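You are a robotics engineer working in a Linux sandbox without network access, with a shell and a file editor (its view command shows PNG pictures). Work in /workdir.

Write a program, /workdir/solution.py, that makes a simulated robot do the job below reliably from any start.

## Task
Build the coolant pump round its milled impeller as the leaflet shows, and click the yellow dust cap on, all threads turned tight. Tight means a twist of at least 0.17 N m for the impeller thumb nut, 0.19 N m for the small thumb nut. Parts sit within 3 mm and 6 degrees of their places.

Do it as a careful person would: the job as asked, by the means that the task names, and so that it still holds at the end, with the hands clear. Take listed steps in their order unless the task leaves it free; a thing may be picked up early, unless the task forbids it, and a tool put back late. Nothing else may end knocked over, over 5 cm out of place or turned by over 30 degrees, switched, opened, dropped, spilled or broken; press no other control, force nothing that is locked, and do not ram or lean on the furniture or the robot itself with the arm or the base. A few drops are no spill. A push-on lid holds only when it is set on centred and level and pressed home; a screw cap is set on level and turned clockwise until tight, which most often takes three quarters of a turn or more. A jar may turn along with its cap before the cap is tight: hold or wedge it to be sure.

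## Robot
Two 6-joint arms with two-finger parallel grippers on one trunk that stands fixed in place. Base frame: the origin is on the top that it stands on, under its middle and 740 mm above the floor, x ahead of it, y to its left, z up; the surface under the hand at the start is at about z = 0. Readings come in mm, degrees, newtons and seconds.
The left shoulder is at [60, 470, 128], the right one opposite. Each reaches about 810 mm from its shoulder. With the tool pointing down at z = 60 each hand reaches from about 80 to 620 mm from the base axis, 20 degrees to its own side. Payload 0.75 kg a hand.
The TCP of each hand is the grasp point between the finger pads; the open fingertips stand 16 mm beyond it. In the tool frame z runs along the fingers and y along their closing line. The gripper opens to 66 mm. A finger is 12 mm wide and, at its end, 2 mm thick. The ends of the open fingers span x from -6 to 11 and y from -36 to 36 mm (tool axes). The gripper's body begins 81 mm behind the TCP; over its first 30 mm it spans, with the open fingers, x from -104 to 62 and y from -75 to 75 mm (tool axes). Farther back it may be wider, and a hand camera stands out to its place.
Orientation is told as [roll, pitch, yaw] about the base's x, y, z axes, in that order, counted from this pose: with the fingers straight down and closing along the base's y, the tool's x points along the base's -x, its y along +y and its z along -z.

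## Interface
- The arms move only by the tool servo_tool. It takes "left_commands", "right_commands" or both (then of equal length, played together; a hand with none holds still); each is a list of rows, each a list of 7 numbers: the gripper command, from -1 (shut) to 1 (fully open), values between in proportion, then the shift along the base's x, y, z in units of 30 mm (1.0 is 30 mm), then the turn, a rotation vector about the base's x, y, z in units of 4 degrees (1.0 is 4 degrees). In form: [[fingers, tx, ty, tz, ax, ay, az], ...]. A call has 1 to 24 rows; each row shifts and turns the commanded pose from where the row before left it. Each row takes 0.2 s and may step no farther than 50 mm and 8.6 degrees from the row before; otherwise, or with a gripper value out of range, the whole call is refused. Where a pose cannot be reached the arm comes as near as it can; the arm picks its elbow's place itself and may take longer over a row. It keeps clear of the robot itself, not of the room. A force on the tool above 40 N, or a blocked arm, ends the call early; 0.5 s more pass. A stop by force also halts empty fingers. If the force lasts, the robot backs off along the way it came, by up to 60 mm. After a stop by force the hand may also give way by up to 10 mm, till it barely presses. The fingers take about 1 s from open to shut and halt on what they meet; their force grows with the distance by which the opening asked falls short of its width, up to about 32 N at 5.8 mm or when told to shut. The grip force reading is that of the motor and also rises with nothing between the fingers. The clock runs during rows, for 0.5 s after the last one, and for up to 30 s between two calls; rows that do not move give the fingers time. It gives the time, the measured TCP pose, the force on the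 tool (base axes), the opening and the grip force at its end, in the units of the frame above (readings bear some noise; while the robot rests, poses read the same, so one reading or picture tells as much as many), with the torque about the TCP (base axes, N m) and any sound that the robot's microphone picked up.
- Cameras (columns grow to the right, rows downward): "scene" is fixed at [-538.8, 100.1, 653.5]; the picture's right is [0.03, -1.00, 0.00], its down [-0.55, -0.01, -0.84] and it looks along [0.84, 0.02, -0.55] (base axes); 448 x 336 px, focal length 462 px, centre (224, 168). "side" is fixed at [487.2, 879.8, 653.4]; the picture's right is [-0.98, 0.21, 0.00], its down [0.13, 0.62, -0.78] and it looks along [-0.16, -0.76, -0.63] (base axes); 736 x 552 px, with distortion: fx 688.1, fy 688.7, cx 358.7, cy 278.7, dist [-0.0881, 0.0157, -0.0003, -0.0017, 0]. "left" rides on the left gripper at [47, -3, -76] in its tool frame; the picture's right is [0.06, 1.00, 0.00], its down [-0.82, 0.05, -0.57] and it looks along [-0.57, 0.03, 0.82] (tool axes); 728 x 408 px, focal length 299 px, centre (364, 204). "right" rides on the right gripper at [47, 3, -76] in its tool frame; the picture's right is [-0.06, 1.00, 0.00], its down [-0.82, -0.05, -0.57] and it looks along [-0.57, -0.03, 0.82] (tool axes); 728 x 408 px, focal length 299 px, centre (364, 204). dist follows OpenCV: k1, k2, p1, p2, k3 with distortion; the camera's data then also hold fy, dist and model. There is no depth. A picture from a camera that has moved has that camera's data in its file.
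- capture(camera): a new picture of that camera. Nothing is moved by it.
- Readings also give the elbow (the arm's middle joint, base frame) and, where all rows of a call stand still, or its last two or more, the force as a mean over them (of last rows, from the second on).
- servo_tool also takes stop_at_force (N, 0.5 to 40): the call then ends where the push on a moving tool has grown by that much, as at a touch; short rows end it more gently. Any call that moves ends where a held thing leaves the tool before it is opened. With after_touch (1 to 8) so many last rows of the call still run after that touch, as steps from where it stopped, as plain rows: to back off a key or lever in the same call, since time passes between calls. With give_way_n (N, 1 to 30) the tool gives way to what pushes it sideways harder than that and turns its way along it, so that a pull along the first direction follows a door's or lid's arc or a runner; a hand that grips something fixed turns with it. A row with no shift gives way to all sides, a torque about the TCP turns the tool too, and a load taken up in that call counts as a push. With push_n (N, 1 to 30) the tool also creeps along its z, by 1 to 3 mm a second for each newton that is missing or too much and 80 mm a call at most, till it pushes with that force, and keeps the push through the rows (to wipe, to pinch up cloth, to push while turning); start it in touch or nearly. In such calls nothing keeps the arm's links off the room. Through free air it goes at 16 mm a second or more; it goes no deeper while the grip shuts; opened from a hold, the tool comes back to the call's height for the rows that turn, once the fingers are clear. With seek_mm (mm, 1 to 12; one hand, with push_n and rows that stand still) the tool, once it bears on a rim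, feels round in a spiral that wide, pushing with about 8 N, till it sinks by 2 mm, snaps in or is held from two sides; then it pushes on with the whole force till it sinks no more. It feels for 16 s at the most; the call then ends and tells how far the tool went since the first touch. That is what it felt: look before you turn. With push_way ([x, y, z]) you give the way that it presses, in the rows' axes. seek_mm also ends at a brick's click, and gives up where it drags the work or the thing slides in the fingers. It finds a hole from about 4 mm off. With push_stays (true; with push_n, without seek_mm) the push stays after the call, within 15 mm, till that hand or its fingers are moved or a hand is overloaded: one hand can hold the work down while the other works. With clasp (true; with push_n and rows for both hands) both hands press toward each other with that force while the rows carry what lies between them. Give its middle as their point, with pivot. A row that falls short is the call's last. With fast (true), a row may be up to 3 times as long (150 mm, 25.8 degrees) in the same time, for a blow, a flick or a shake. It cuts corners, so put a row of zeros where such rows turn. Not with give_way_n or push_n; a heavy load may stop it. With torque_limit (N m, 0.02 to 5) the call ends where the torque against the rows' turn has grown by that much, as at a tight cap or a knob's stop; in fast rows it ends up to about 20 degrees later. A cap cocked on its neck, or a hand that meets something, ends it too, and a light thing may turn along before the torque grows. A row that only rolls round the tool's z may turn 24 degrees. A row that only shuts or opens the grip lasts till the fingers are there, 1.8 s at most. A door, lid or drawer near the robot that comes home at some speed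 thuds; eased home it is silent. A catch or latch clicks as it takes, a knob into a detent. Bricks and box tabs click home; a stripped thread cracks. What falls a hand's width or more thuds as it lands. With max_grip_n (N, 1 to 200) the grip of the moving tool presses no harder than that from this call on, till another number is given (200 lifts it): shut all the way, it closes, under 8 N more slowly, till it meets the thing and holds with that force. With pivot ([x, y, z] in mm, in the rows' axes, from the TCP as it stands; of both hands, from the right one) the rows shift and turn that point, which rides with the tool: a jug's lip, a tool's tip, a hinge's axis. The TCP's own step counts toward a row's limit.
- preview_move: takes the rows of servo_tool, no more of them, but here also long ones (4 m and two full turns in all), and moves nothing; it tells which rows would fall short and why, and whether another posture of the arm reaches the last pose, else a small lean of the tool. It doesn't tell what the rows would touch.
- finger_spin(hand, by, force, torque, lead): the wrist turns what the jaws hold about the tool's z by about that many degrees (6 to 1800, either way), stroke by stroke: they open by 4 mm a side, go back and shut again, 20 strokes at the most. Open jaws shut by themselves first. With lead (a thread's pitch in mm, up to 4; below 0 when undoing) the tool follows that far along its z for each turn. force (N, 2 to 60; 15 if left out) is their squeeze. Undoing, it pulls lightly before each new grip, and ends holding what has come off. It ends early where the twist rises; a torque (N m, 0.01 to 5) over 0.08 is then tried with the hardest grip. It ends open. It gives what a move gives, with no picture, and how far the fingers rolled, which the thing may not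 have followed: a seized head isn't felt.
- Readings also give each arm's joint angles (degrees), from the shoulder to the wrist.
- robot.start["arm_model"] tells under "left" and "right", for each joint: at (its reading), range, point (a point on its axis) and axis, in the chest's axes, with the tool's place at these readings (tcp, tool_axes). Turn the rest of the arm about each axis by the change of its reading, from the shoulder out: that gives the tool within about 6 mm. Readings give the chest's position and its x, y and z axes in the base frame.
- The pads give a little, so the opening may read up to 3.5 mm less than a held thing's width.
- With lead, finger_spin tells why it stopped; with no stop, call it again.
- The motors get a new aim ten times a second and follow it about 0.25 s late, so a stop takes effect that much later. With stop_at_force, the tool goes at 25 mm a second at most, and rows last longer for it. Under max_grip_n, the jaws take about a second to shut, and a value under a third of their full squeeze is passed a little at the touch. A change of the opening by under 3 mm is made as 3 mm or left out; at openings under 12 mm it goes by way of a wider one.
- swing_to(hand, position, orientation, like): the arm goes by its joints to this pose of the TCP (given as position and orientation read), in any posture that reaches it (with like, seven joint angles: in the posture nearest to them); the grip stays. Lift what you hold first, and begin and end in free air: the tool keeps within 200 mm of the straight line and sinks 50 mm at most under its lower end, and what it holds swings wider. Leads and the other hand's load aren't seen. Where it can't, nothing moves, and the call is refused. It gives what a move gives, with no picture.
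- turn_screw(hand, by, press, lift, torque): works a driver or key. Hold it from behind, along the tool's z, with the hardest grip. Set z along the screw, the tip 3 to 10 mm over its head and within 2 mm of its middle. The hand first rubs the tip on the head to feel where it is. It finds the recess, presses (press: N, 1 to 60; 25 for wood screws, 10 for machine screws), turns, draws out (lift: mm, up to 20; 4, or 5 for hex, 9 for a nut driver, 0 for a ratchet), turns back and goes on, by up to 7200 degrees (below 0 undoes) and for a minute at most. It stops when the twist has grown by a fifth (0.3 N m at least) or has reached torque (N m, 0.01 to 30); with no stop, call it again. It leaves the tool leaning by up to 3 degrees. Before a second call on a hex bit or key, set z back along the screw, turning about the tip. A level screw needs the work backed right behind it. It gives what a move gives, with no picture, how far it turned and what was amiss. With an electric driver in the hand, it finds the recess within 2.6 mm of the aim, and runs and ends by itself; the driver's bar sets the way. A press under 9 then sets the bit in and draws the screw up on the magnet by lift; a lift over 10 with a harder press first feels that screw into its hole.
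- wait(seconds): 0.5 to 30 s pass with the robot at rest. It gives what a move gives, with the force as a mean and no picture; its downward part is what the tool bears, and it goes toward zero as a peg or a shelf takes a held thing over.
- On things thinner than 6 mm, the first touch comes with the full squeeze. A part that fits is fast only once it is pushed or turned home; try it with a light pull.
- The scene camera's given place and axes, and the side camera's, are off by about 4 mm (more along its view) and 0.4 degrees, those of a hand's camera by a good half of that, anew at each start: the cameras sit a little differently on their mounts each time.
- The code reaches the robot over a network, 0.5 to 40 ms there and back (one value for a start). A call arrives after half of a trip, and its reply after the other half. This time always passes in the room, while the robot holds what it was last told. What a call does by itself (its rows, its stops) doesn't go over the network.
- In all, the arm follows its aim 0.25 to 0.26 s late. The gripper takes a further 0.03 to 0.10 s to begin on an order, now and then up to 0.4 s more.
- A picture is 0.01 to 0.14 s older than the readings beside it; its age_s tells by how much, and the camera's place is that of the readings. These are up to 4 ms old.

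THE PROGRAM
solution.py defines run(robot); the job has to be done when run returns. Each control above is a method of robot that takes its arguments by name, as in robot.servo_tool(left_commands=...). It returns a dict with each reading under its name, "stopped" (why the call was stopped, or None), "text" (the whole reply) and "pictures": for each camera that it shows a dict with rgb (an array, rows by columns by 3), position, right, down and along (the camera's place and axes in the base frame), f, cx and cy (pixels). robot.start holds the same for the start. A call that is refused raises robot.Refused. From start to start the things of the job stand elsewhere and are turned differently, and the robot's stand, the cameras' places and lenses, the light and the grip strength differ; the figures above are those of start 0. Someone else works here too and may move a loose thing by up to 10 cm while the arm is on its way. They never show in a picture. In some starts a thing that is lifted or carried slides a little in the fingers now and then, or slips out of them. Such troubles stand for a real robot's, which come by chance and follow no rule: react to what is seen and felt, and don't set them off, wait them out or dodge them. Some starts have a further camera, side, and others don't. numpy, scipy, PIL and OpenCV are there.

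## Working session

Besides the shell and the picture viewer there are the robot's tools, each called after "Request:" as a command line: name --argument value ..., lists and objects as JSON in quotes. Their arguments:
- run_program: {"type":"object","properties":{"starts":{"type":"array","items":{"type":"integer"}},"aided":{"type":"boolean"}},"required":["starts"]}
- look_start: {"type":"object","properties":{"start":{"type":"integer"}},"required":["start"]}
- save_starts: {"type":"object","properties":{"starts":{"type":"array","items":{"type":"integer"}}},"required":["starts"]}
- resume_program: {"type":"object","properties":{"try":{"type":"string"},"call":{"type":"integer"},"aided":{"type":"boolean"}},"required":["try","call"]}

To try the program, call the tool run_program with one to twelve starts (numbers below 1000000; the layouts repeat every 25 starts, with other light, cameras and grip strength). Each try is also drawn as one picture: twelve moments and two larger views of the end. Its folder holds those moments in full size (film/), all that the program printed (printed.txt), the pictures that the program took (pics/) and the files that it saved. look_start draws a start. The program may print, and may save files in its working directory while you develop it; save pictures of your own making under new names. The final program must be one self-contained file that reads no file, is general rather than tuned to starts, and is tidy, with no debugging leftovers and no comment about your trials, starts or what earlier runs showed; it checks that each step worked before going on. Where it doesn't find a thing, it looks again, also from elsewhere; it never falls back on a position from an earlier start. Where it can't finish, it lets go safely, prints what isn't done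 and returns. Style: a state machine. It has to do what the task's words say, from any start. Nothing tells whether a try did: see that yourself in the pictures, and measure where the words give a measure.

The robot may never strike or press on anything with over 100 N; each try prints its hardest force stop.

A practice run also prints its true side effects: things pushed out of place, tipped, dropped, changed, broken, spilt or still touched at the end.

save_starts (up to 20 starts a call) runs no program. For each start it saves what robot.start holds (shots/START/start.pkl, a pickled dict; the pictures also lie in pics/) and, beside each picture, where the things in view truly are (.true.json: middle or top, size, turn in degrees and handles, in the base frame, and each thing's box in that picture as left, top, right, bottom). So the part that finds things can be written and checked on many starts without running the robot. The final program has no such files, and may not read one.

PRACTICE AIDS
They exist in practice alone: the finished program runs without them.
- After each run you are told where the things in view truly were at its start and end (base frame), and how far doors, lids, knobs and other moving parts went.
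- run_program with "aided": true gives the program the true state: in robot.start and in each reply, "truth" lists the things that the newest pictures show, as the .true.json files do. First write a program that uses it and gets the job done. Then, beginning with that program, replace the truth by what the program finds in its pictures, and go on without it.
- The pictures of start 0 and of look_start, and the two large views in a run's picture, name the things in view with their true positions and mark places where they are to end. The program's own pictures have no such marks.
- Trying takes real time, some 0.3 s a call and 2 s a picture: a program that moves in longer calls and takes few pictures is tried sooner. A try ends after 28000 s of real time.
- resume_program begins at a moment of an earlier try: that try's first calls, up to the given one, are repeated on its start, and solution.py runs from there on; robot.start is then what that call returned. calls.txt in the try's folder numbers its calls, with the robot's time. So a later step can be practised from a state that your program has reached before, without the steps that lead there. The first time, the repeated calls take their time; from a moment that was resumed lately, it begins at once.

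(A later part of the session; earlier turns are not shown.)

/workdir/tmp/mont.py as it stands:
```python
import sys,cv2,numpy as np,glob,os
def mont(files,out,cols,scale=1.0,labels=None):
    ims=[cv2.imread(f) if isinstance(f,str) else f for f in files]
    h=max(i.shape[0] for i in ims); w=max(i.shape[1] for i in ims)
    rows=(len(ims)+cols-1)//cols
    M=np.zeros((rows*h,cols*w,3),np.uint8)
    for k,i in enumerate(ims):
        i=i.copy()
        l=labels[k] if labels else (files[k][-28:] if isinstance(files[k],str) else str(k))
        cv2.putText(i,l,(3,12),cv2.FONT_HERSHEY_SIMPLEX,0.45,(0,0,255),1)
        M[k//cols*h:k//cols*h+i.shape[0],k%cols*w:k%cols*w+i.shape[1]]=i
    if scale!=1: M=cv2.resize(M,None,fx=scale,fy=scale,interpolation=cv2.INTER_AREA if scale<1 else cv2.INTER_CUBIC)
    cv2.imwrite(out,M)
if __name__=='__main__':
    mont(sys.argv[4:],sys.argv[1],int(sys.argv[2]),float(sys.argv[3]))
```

View /workdir/tmp/a.png

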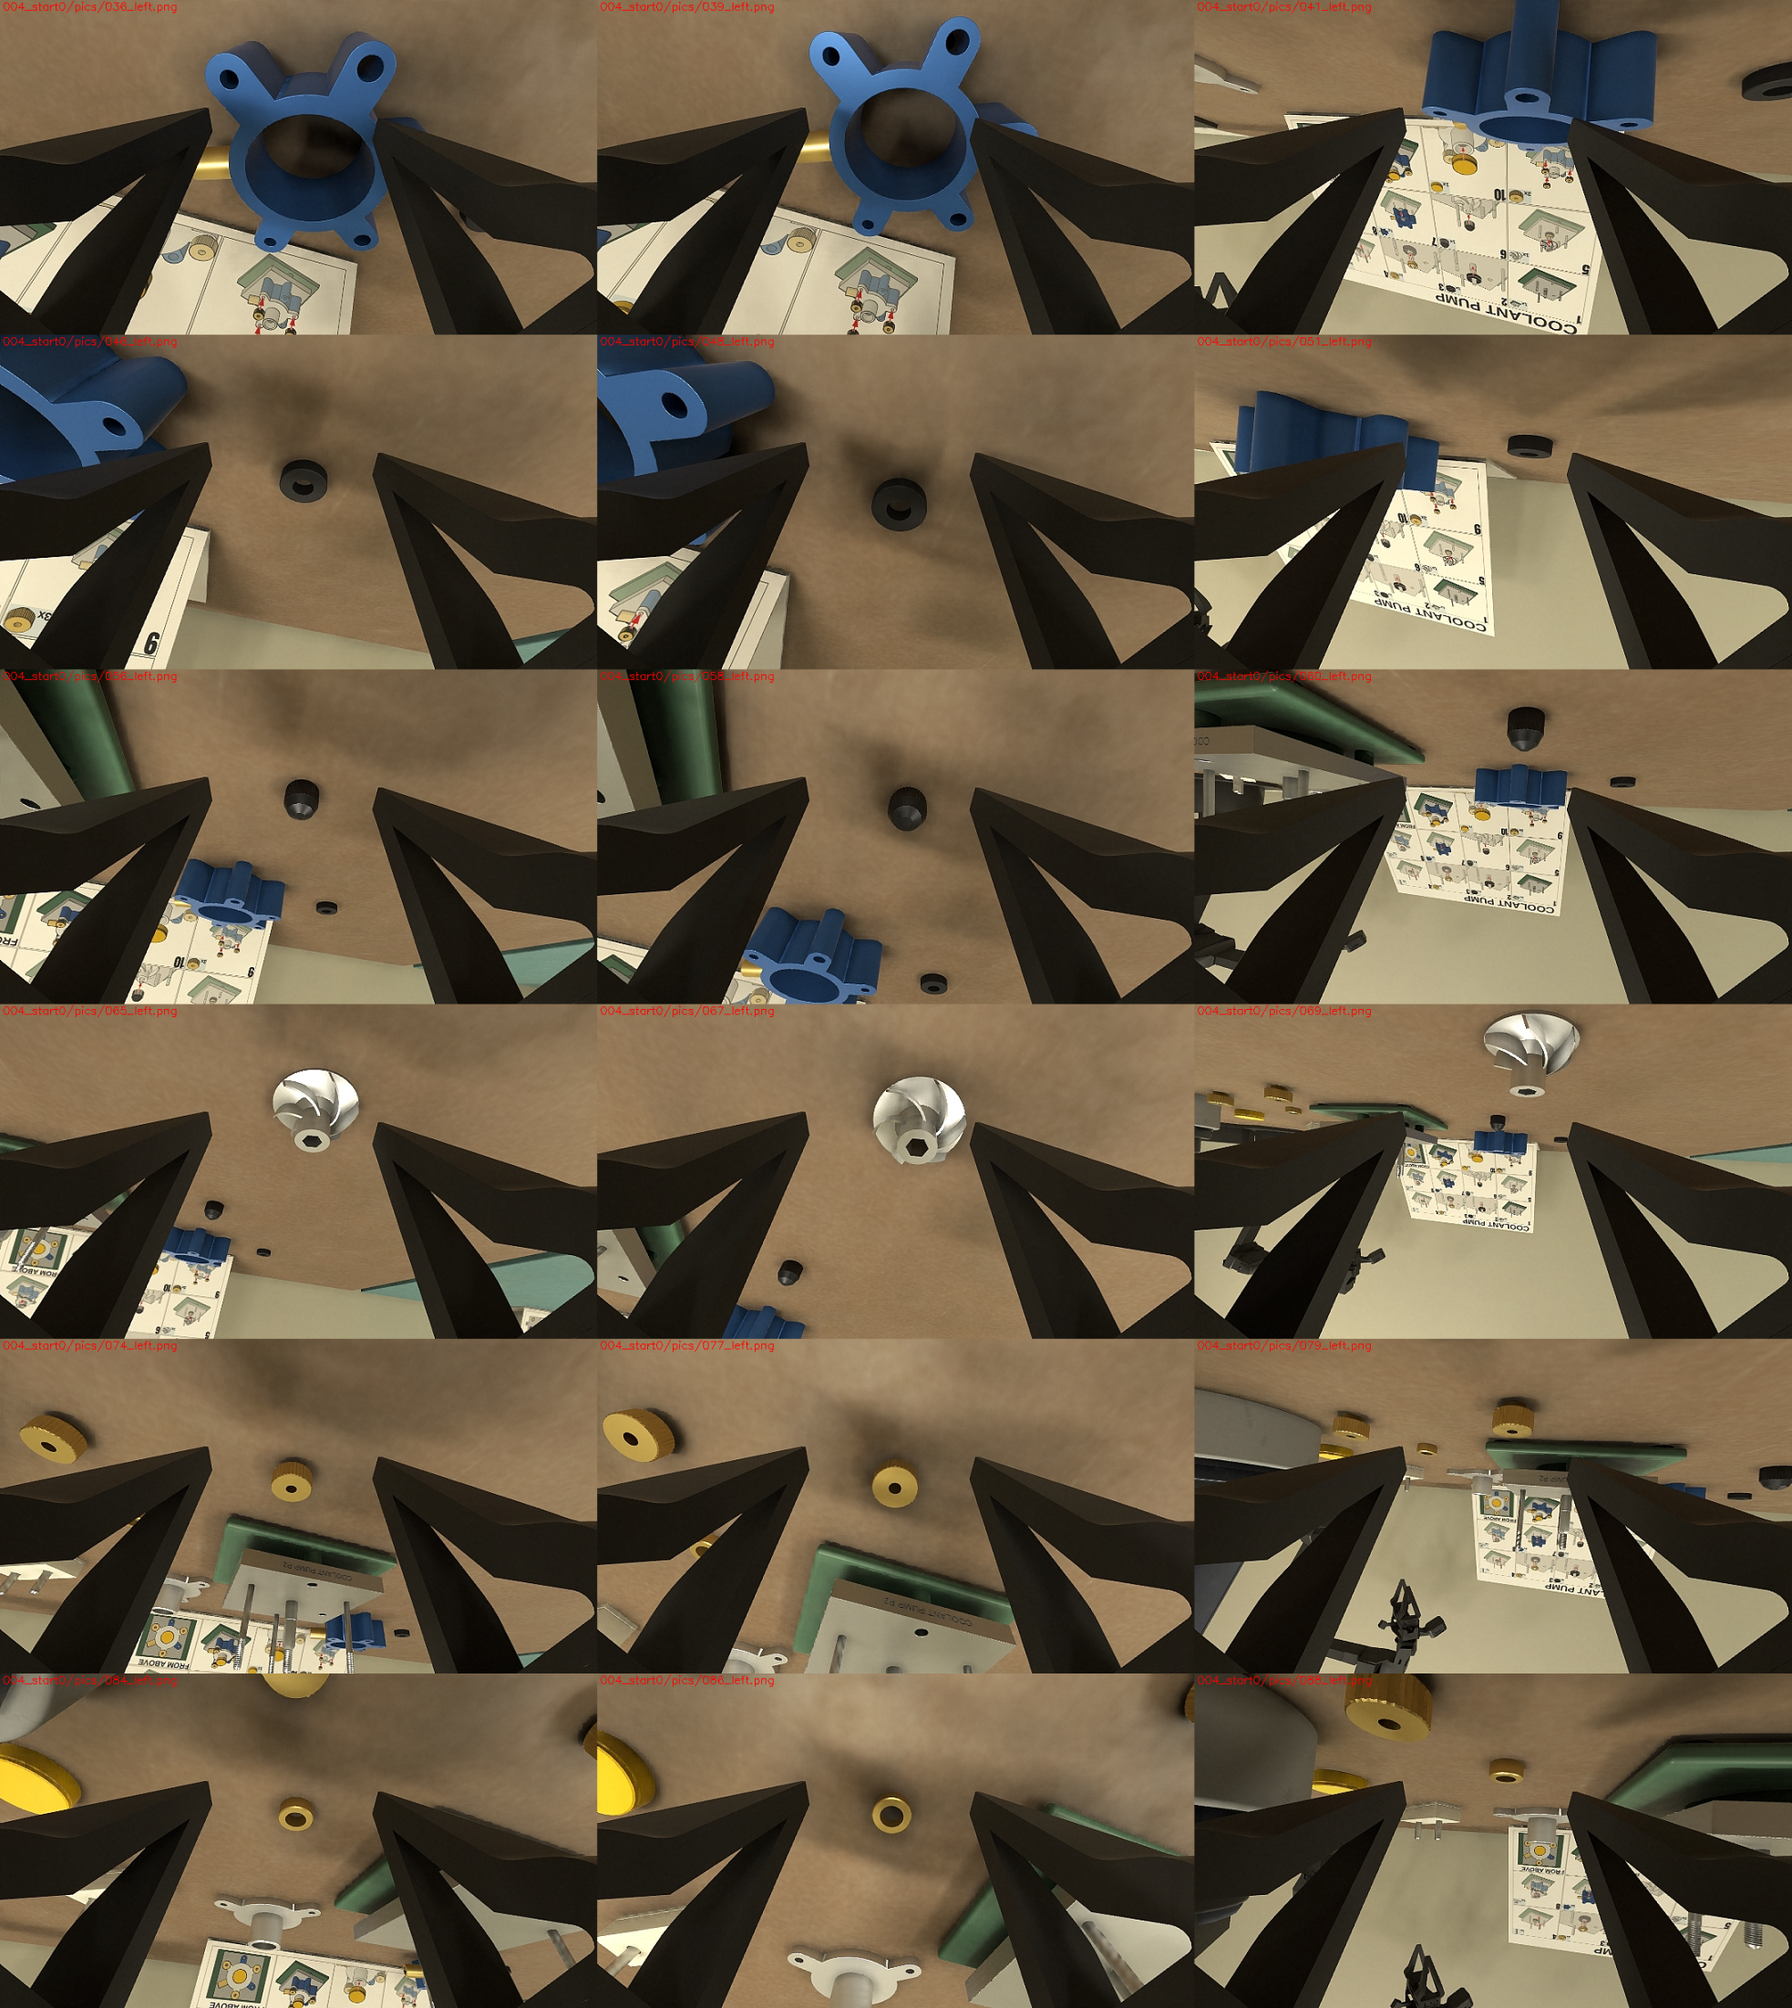

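View /workdir/tmp/b.png

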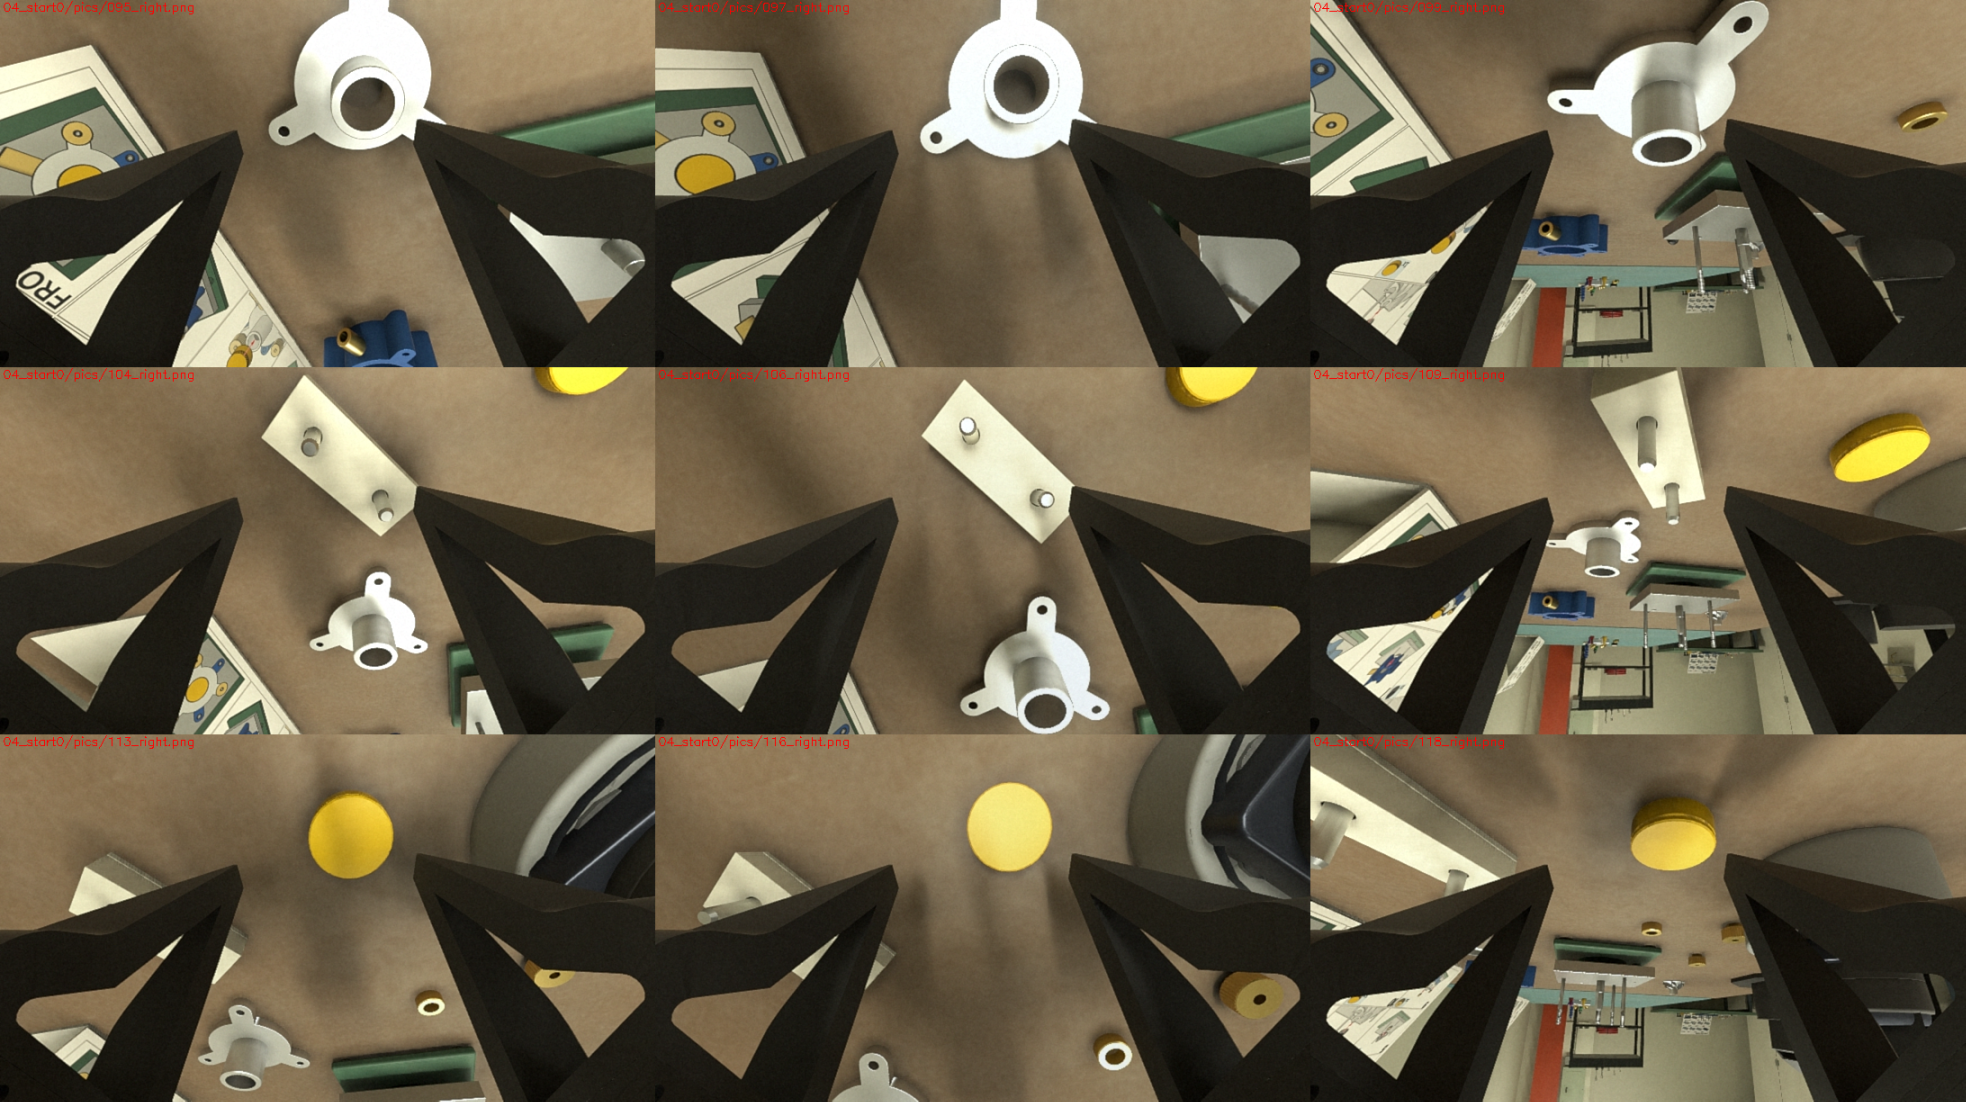

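```bash
cd /workdir; cat > tmp/z.py <<'E'
import cv2,sys,numpy as np
sys.path.insert(0,'/workdir/tmp')
from mont import mont
def crop(f,x0,y0,w,h,s):
    im=cv2.imread(f) if isinstance(f,str) else f
    im=cv2.copyMakeBorder(im,500,500,500,500,cv2.BORDER_CONSTANT)
    return cv2.resize(im[y0+500:y0+h+500,x0+500:x0+w+500],None,fx=s,fy=s,interpolation=cv2.INTER_CUBIC)
E
python3 - <<'E'
import sys; sys.path.insert(0,'tmp')
from z import *
P='runs/004_start0/pics/'
L=[crop(P+'099_right.png',260,0,260,200,2.5),crop(P+'113_right.png',200,280,130,100,5),crop(P+'109_right.png',250,150,130,100,5),
crop(P+'067_left.png',320,80,156,120,4.17),crop(P+'069_left.png',330,0,156,120,4.17),crop(P+'027_left.png',240,20,234,180,2.78),
crop(P+'079_left.png',340,110,208,160,3.1),crop(P+'074_left.png',260,220,234,180,2.78),crop(P+'060_left.png',340,20,130,100,5),
crop(P+'118_right.png',340,60,130,100,5),crop(P+'109_right.png',300,10,208,160,3.1),crop(P+'079_left.png',330,50,104,80,6.25)]
mont(L,'tmp/a.png',3)
E
```

```text
(no output)
```

View /workdir/tmp/a.png

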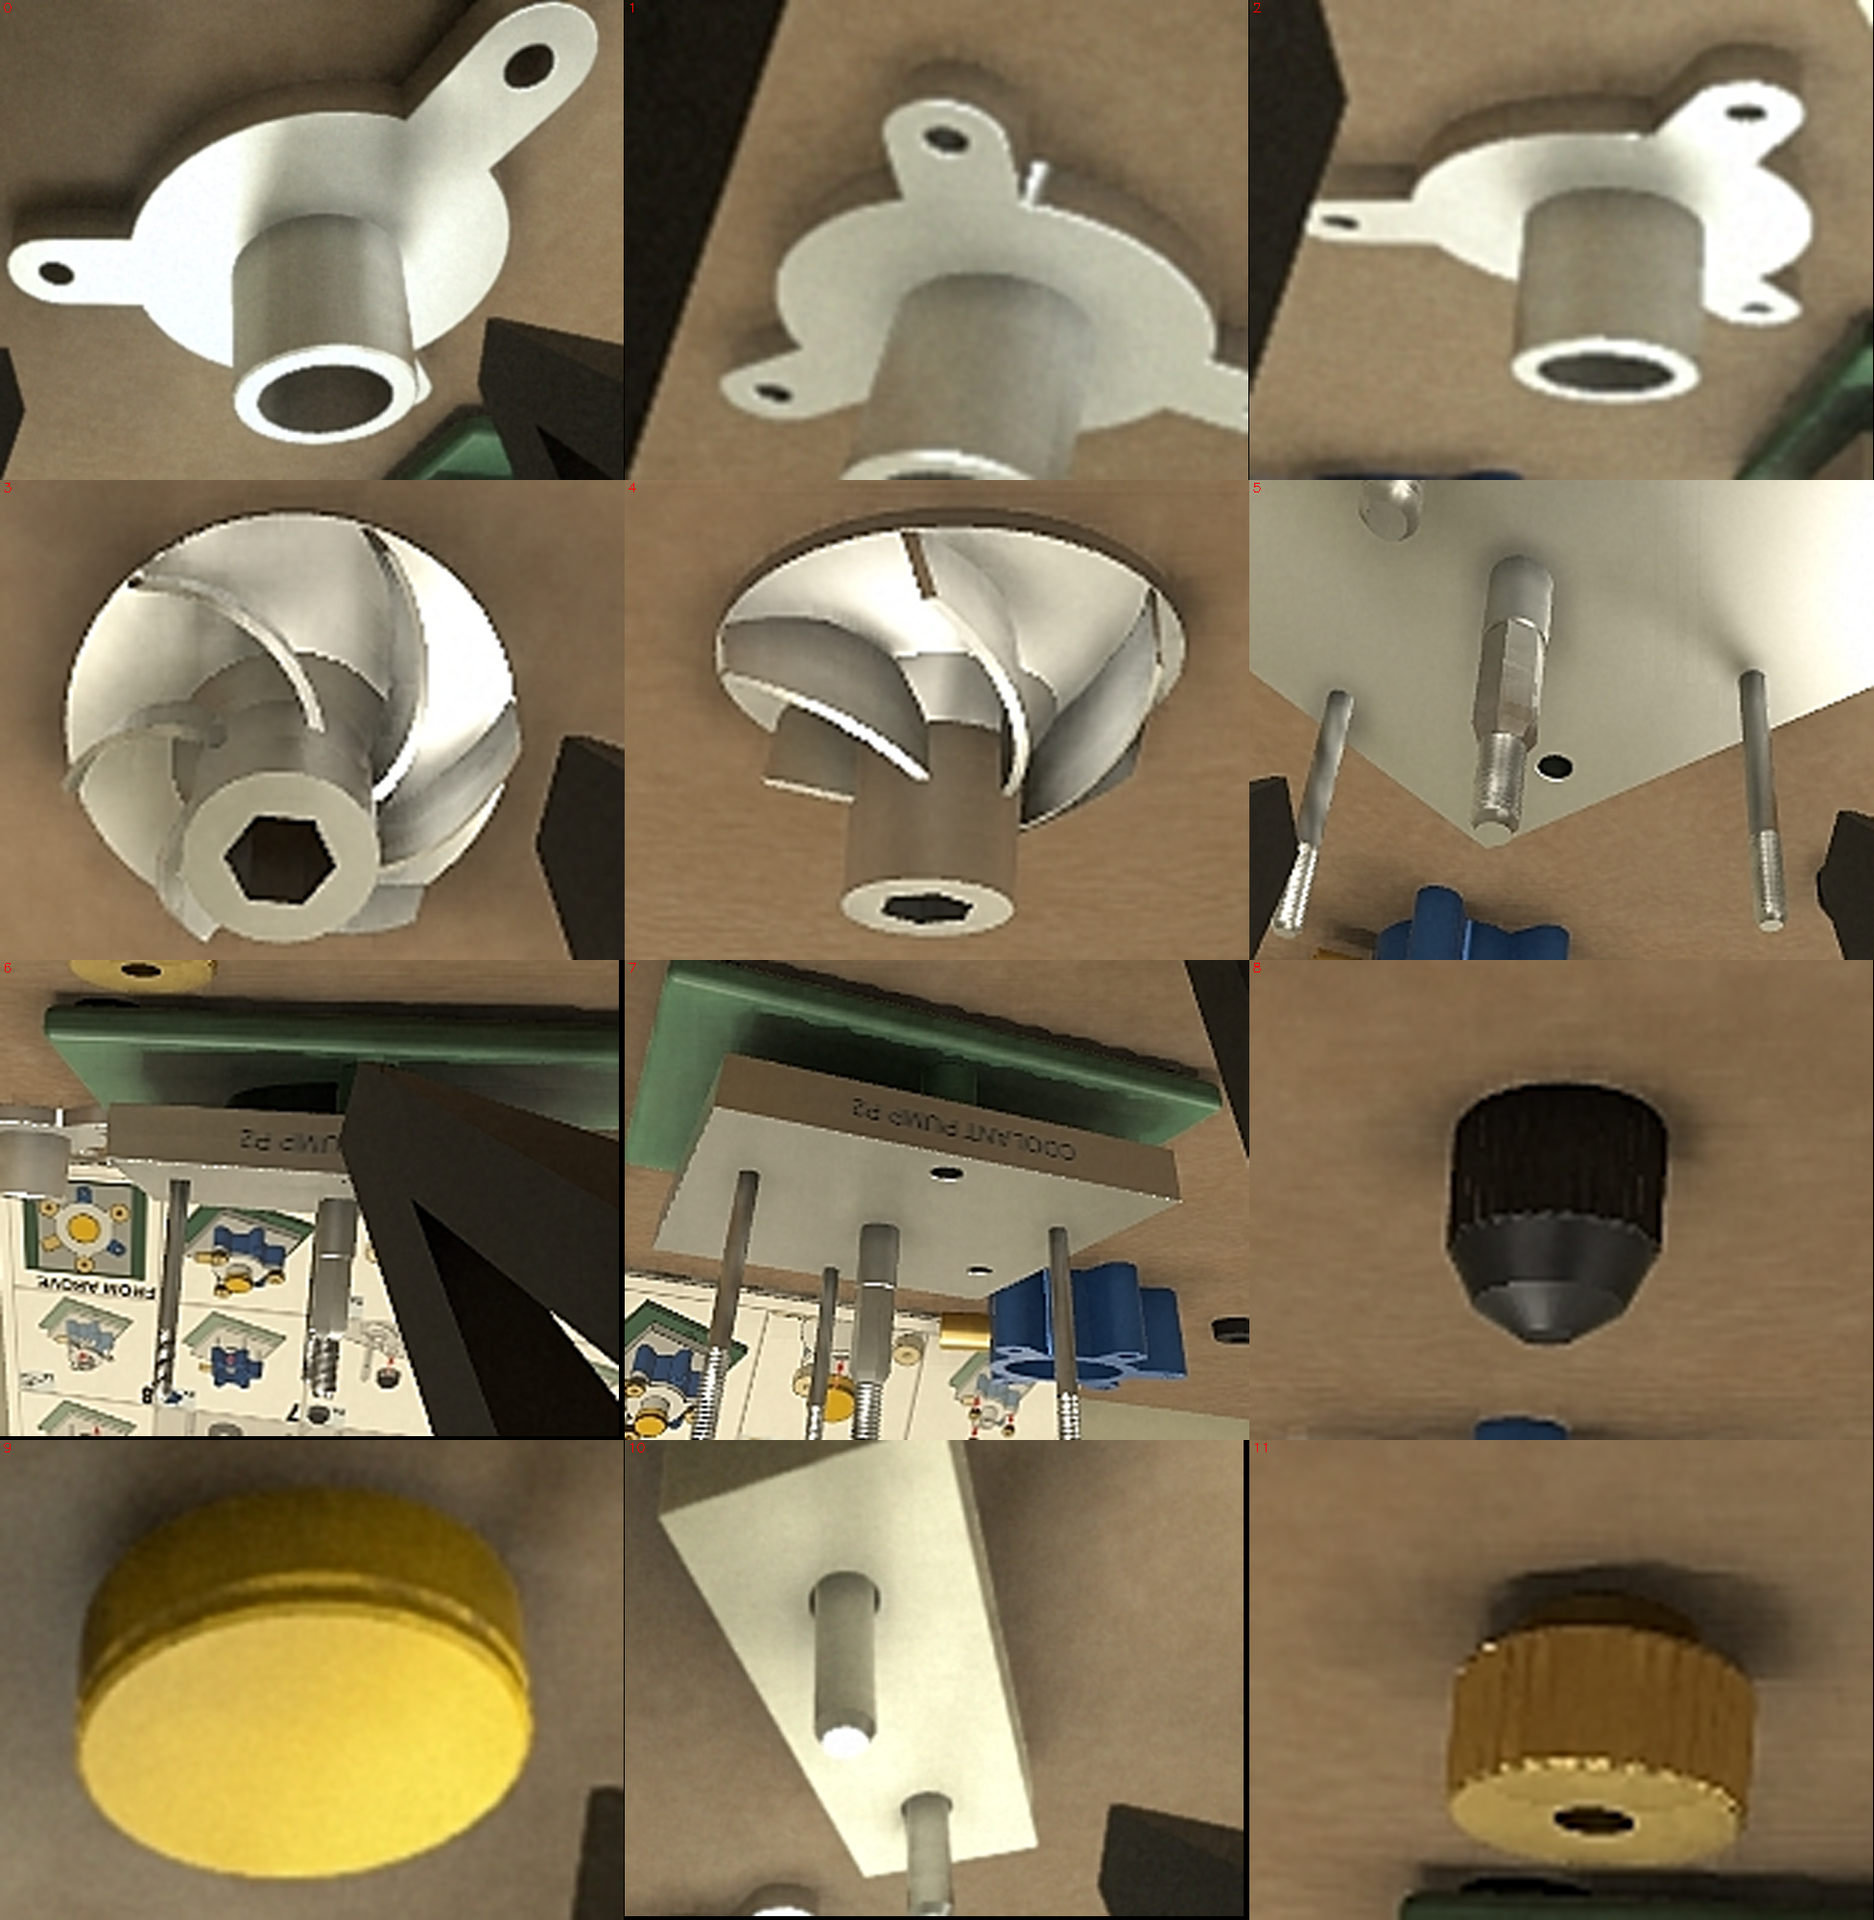

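```bash
cd /workdir; cat >> tmp/z.py <<'E'
def grid(f,x0,y0,w,h,s,step=20):
    im=crop(f,x0,y0,w,h,s)
    for x in range((x0//step+1)*step,x0+w,step):
        X=int((x-x0+.5)*s); cv2.line(im,(X,0),(X,8),(0,0,255),1); cv2.putText(im,str(x),(X-12,20),0,.35,(255,0,0),1)
        for y in range((y0//step+1)*step,y0+h,step):
            cv2.circle(im,(X,int((y-y0+.5)*s)),1,(0,0,255),-1)
    for y in range((y0//step+1)*step,y0+h,step):
        Y=int((y-y0+.5)*s); cv2.putText(im,str(y),(2,Y+4),0,.35,(255,0,0),1)
    return im
E
python3 - <<'E'
import sys; sys.path.insert(0,'tmp')
from z import *
P='runs/004_start0/pics/'
L=[crop(P+f'{n:03d}_left.png',160,0,400,250,2) for n in (3,15,20,22,27,24,12,17)]
mont(L,'tmp/a.png',2,labels=['']*8)
E
```

```text
(no output)
```

View /workdir/tmp/a.png

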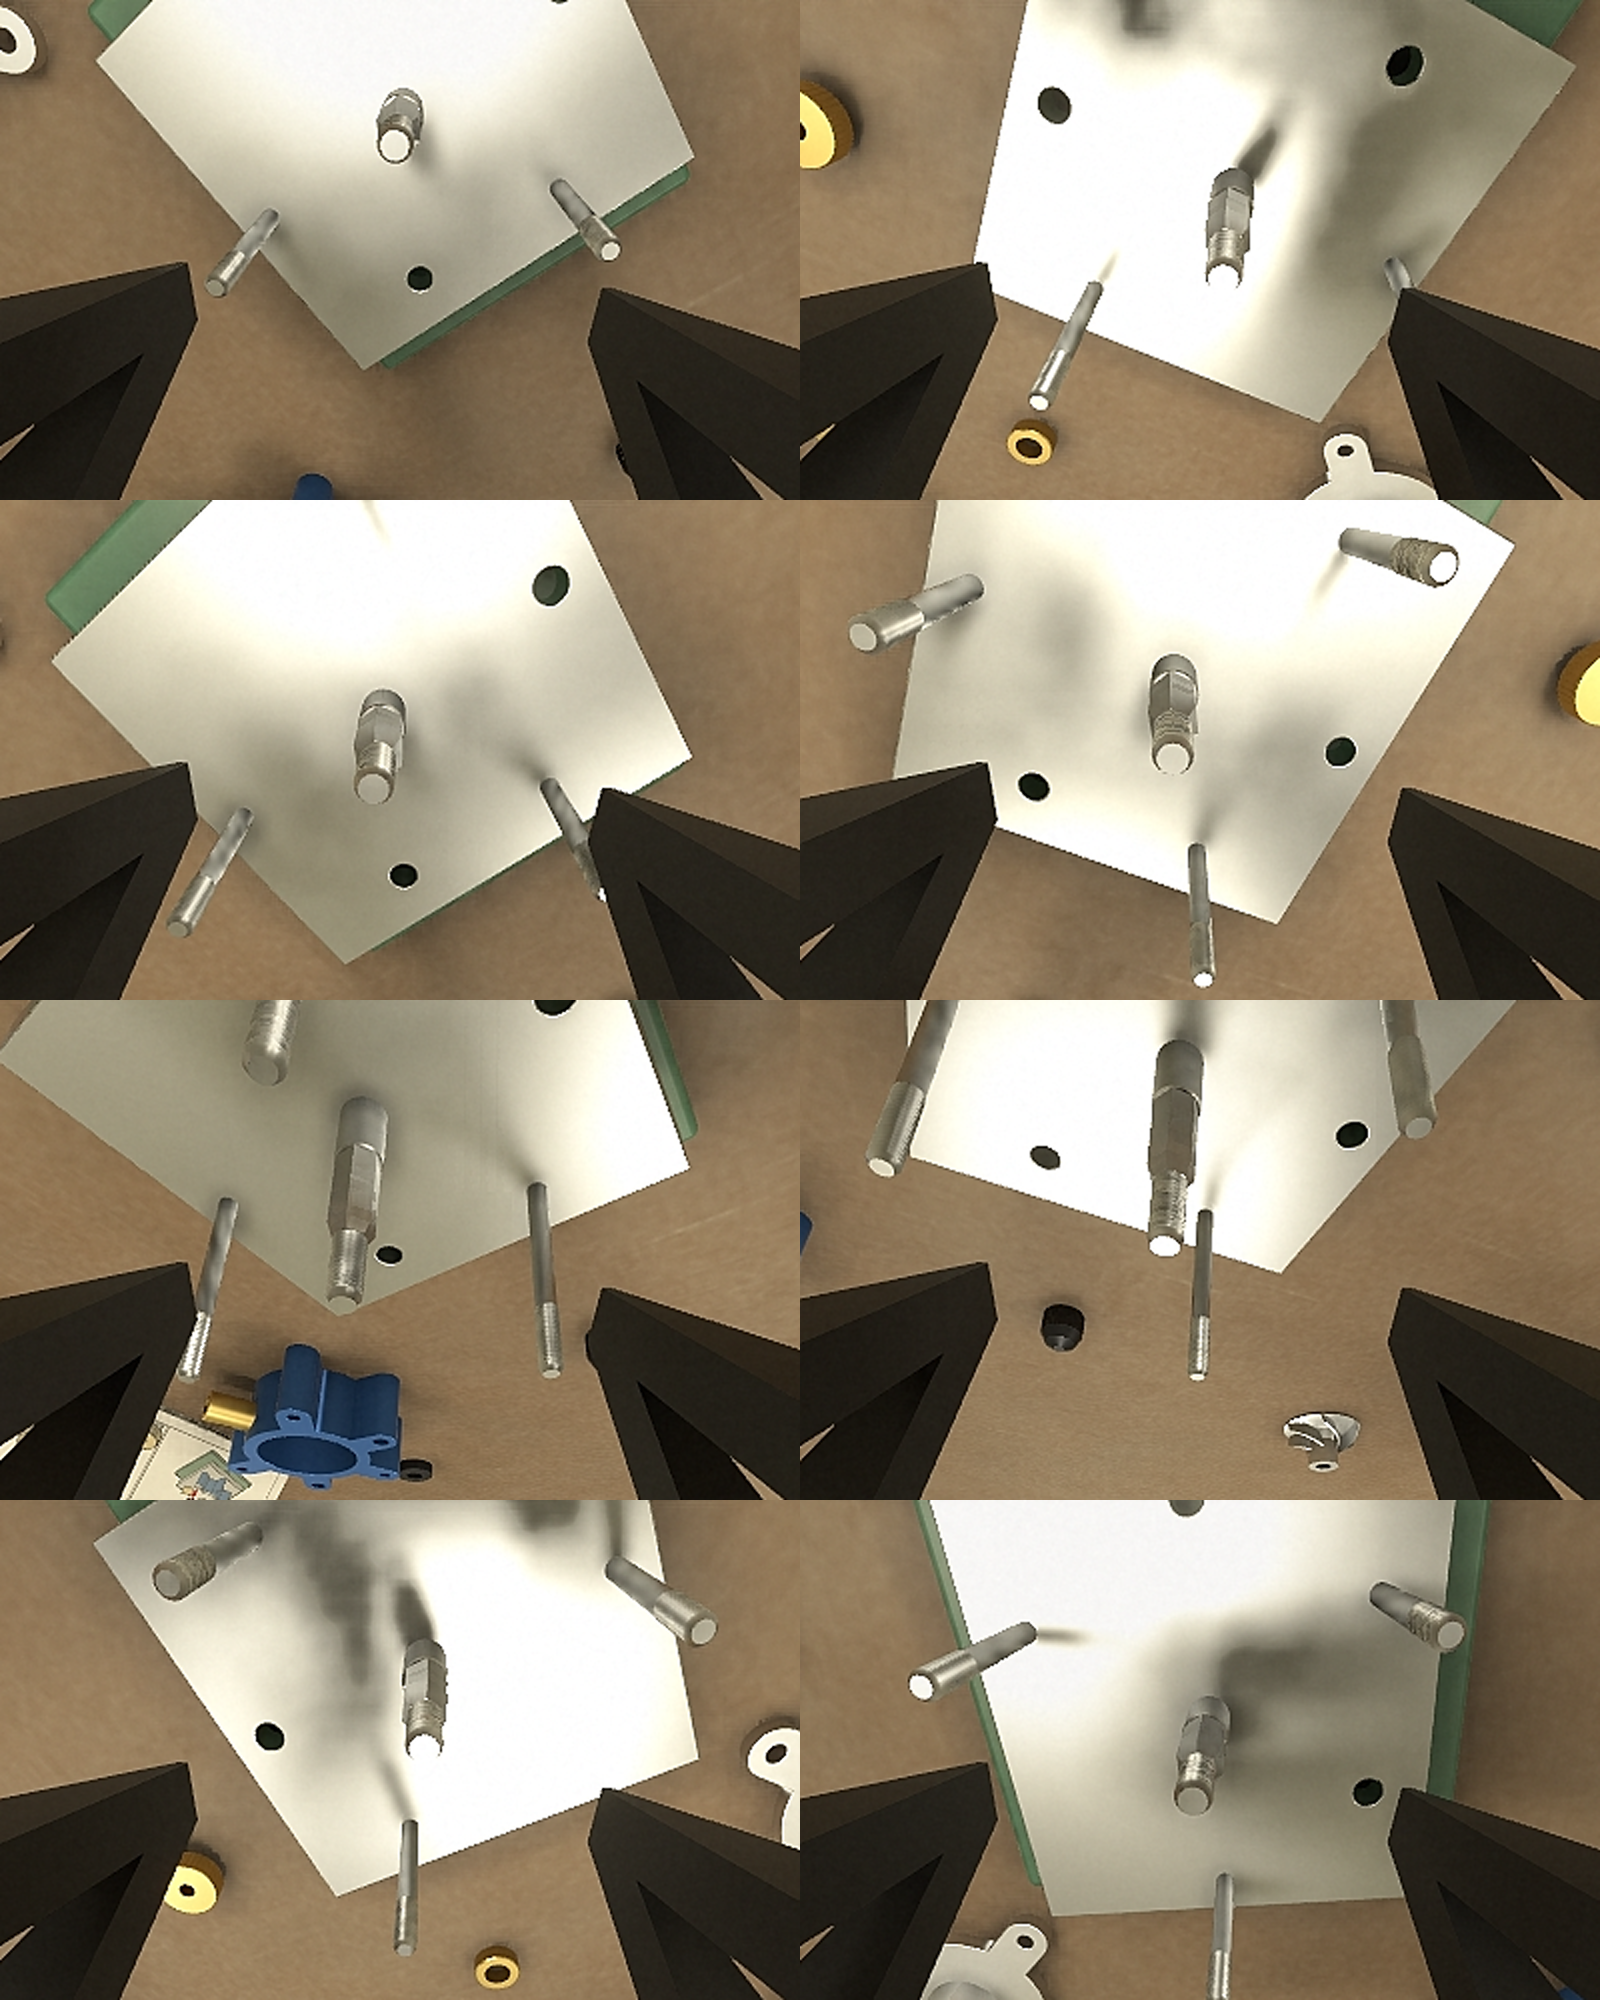

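```bash
cd /workdir; cat > tmp/ba.py <<'E'
import numpy as np, json
from scipy.optimize import least_squares
from scipy.spatial.transform import Rotation as Rot
np.set_printoptions(suppress=True,precision=2,linewidth=150)
obs={3:((0,0),dict(A=(97,61),B=(364,370),C=(693,156),H0=(420,278),S0=(216,287),S1=(610,251),T=(395,147))),
15:((800,0),dict(H1=(1054,105),H0=(1405,65),B=(1575,66),A=(1320,423),S2=(1039,402),T=(1223,275))),
20:((0,500),dict(A=(52,661),B=(346,964),C=(691,756),H0=(403,875),H1=(550,585),S0=(179,929),T=(372,789))),
22:((800,500),dict(H0=(1033,786),H1=(1340,751),C=(1277,923),D=(1514,546),S0=(863,636),S1=(1203,979),S2=(1441,567),T=(1172,758))),
27:((0,1000),dict(B=(339,1316),C=(689,1167),H0=(388,1254),S0=(187,1377),S1=(551,1373),S2=(265,1071),T=(343,1304))),
24:((800,1000),dict(B=(911,1156),C=(1281,1273),H0=(1044,1157),H1=(1351,1134),S0=(880,1167),S1=(1198,1376),S2=(1417,1128),T=(1164,1245))),
12:((0,1500),dict(C=(94,1543),D=(337,1896),A=(698,1758),H1=(270,1736),S1=(168,1581),S2=(404,1950),S0=(703,1631),T=(424,1748))),
17:((800,1500),dict(A=(1052,1916),H0=(1367,1791),S2=(921,1686),S1=(1449,1635),T=(1192,1801)))}
pol=lambda r,a,z:[r*np.cos(np.radians(a)),r*np.sin(np.radians(a)),z]
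P=dict(A=[62,62,40],B=[-62,62,40],C=[-62,-62,40],D=[62,-62,40],H0=pol(52,150,40),H1=pol(52,270,40),S0=pol(52,90,101),S1=pol(52,210,101),S2=pol(52,330,101),T=[0,0,101])
N=list(P); Rp=Rot.from_euler('z',-135,degrees=True).as_matrix(); c=np.array([276,120,0])
cams={}
for k in obs:
    j=json.load(open(f'runs/004_start0/pics/{k:03d}_left.json'))
    cams[k]=(Rp.T@(np.array(j['position'])-c),Rp.T@np.array([j['right'],j['down'],j['along']]).T)
def res(x):
    X=dict(zip(N,x[:30].reshape(-1,3))); r=[]
    for i,k in enumerate(obs):
        d=x[30+6*i:36+6*i]; p=cams[k][0]+d[:3]; R=Rot.from_rotvec(d[3:],degrees=True).as_matrix()@cams[k][1]
        for n,uv in obs[k][1].items():
            q=R.T@(X[n]-p); u=(np.array(uv)-obs[k][0]+.5)/2+[160,0]
            r+=list(q[:2]/q[2]*298.8+[364,204]-u)
    r+=[10*(X['A'][2]-X['C'][2]),10*(X['B'][2]-X['D'][2]),10*(X['A'][1]-X['B'][1]),10*X['T'][0],10*X['T'][1],10*(max(X['T'][2],X['S0'][2])-101),10*(X['A'][0]-X['B'][0]-128)]
    return np.array(r)
s=least_squares(res,np.r_[np.ravel([P[n] for n in N]),np.zeros(48)])
print(np.std(s.fun))
for n,p in zip(N,s.x[:30].reshape(-1,3)): print(n,p,np.hypot(*p[:2]).round(2),np.degrees(np.arctan2(p[1],p[0])).round(2))
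for i,k in enumerate(obs): d=s.x[30+6*i:36+6*i]; print(k,Rp@d[:3],Rp@d[3:],Rp@cams[k][0])
E
python3 tmp/ba.py
```

```text
0.21016228775522286
A [64.39 66.27 36.83] 92.4 45.82
B [-63.61  66.27  37.88] 91.86 133.83
C [-63.94 -65.69  36.83] 91.67 -134.23
D [ 63.33 -65.68  37.88] 91.24 -46.05
H0 [-46.57  27.71  36.84] 54.19 149.25
H1 [ -0.05 -53.58  36.48] 53.58 -90.05
S0 [  0.22  54.98 101.  ] 54.98 89.77
S1 [-47.74 -27.36 100.51] 55.02 -150.18
S2 [ 47.45 -27.71 100.81] 54.95 -30.29
T [-0.    0.   98.58] 0.0 108.05
3 [2.76 2.59 8.43] [-1.06  2.35  5.68] [-27.    0.4 231.1]
15 [0.37 5.14 3.68] [-0.43  2.15  5.75] [ 21.7  42.  211.9]
20 [2.61 2.54 6.55] [-1.04  2.23  5.77] [-46.8  -1.6 205.1]
22 [4.91 3.4  5.83] [-0.98  2.18  5.84] [-22.8 -41.1 204. ]
27 [1.85 3.71 3.01] [-2.67  1.83  6.23] [-109.8   -3.2  174.3]
24 [3.92 3.28 4.73] [-1.56  0.28  5.37] [-53.8 -92.1 181.7]
12 [2.53 7.38 2.7 ] [-0.73  2.41  5.93] [ 45.5  10.4 214.4]
17 [0.78 3.96 5.23] [-0.88  2.39  5.88] [-24.6  40.7 208. ]
```

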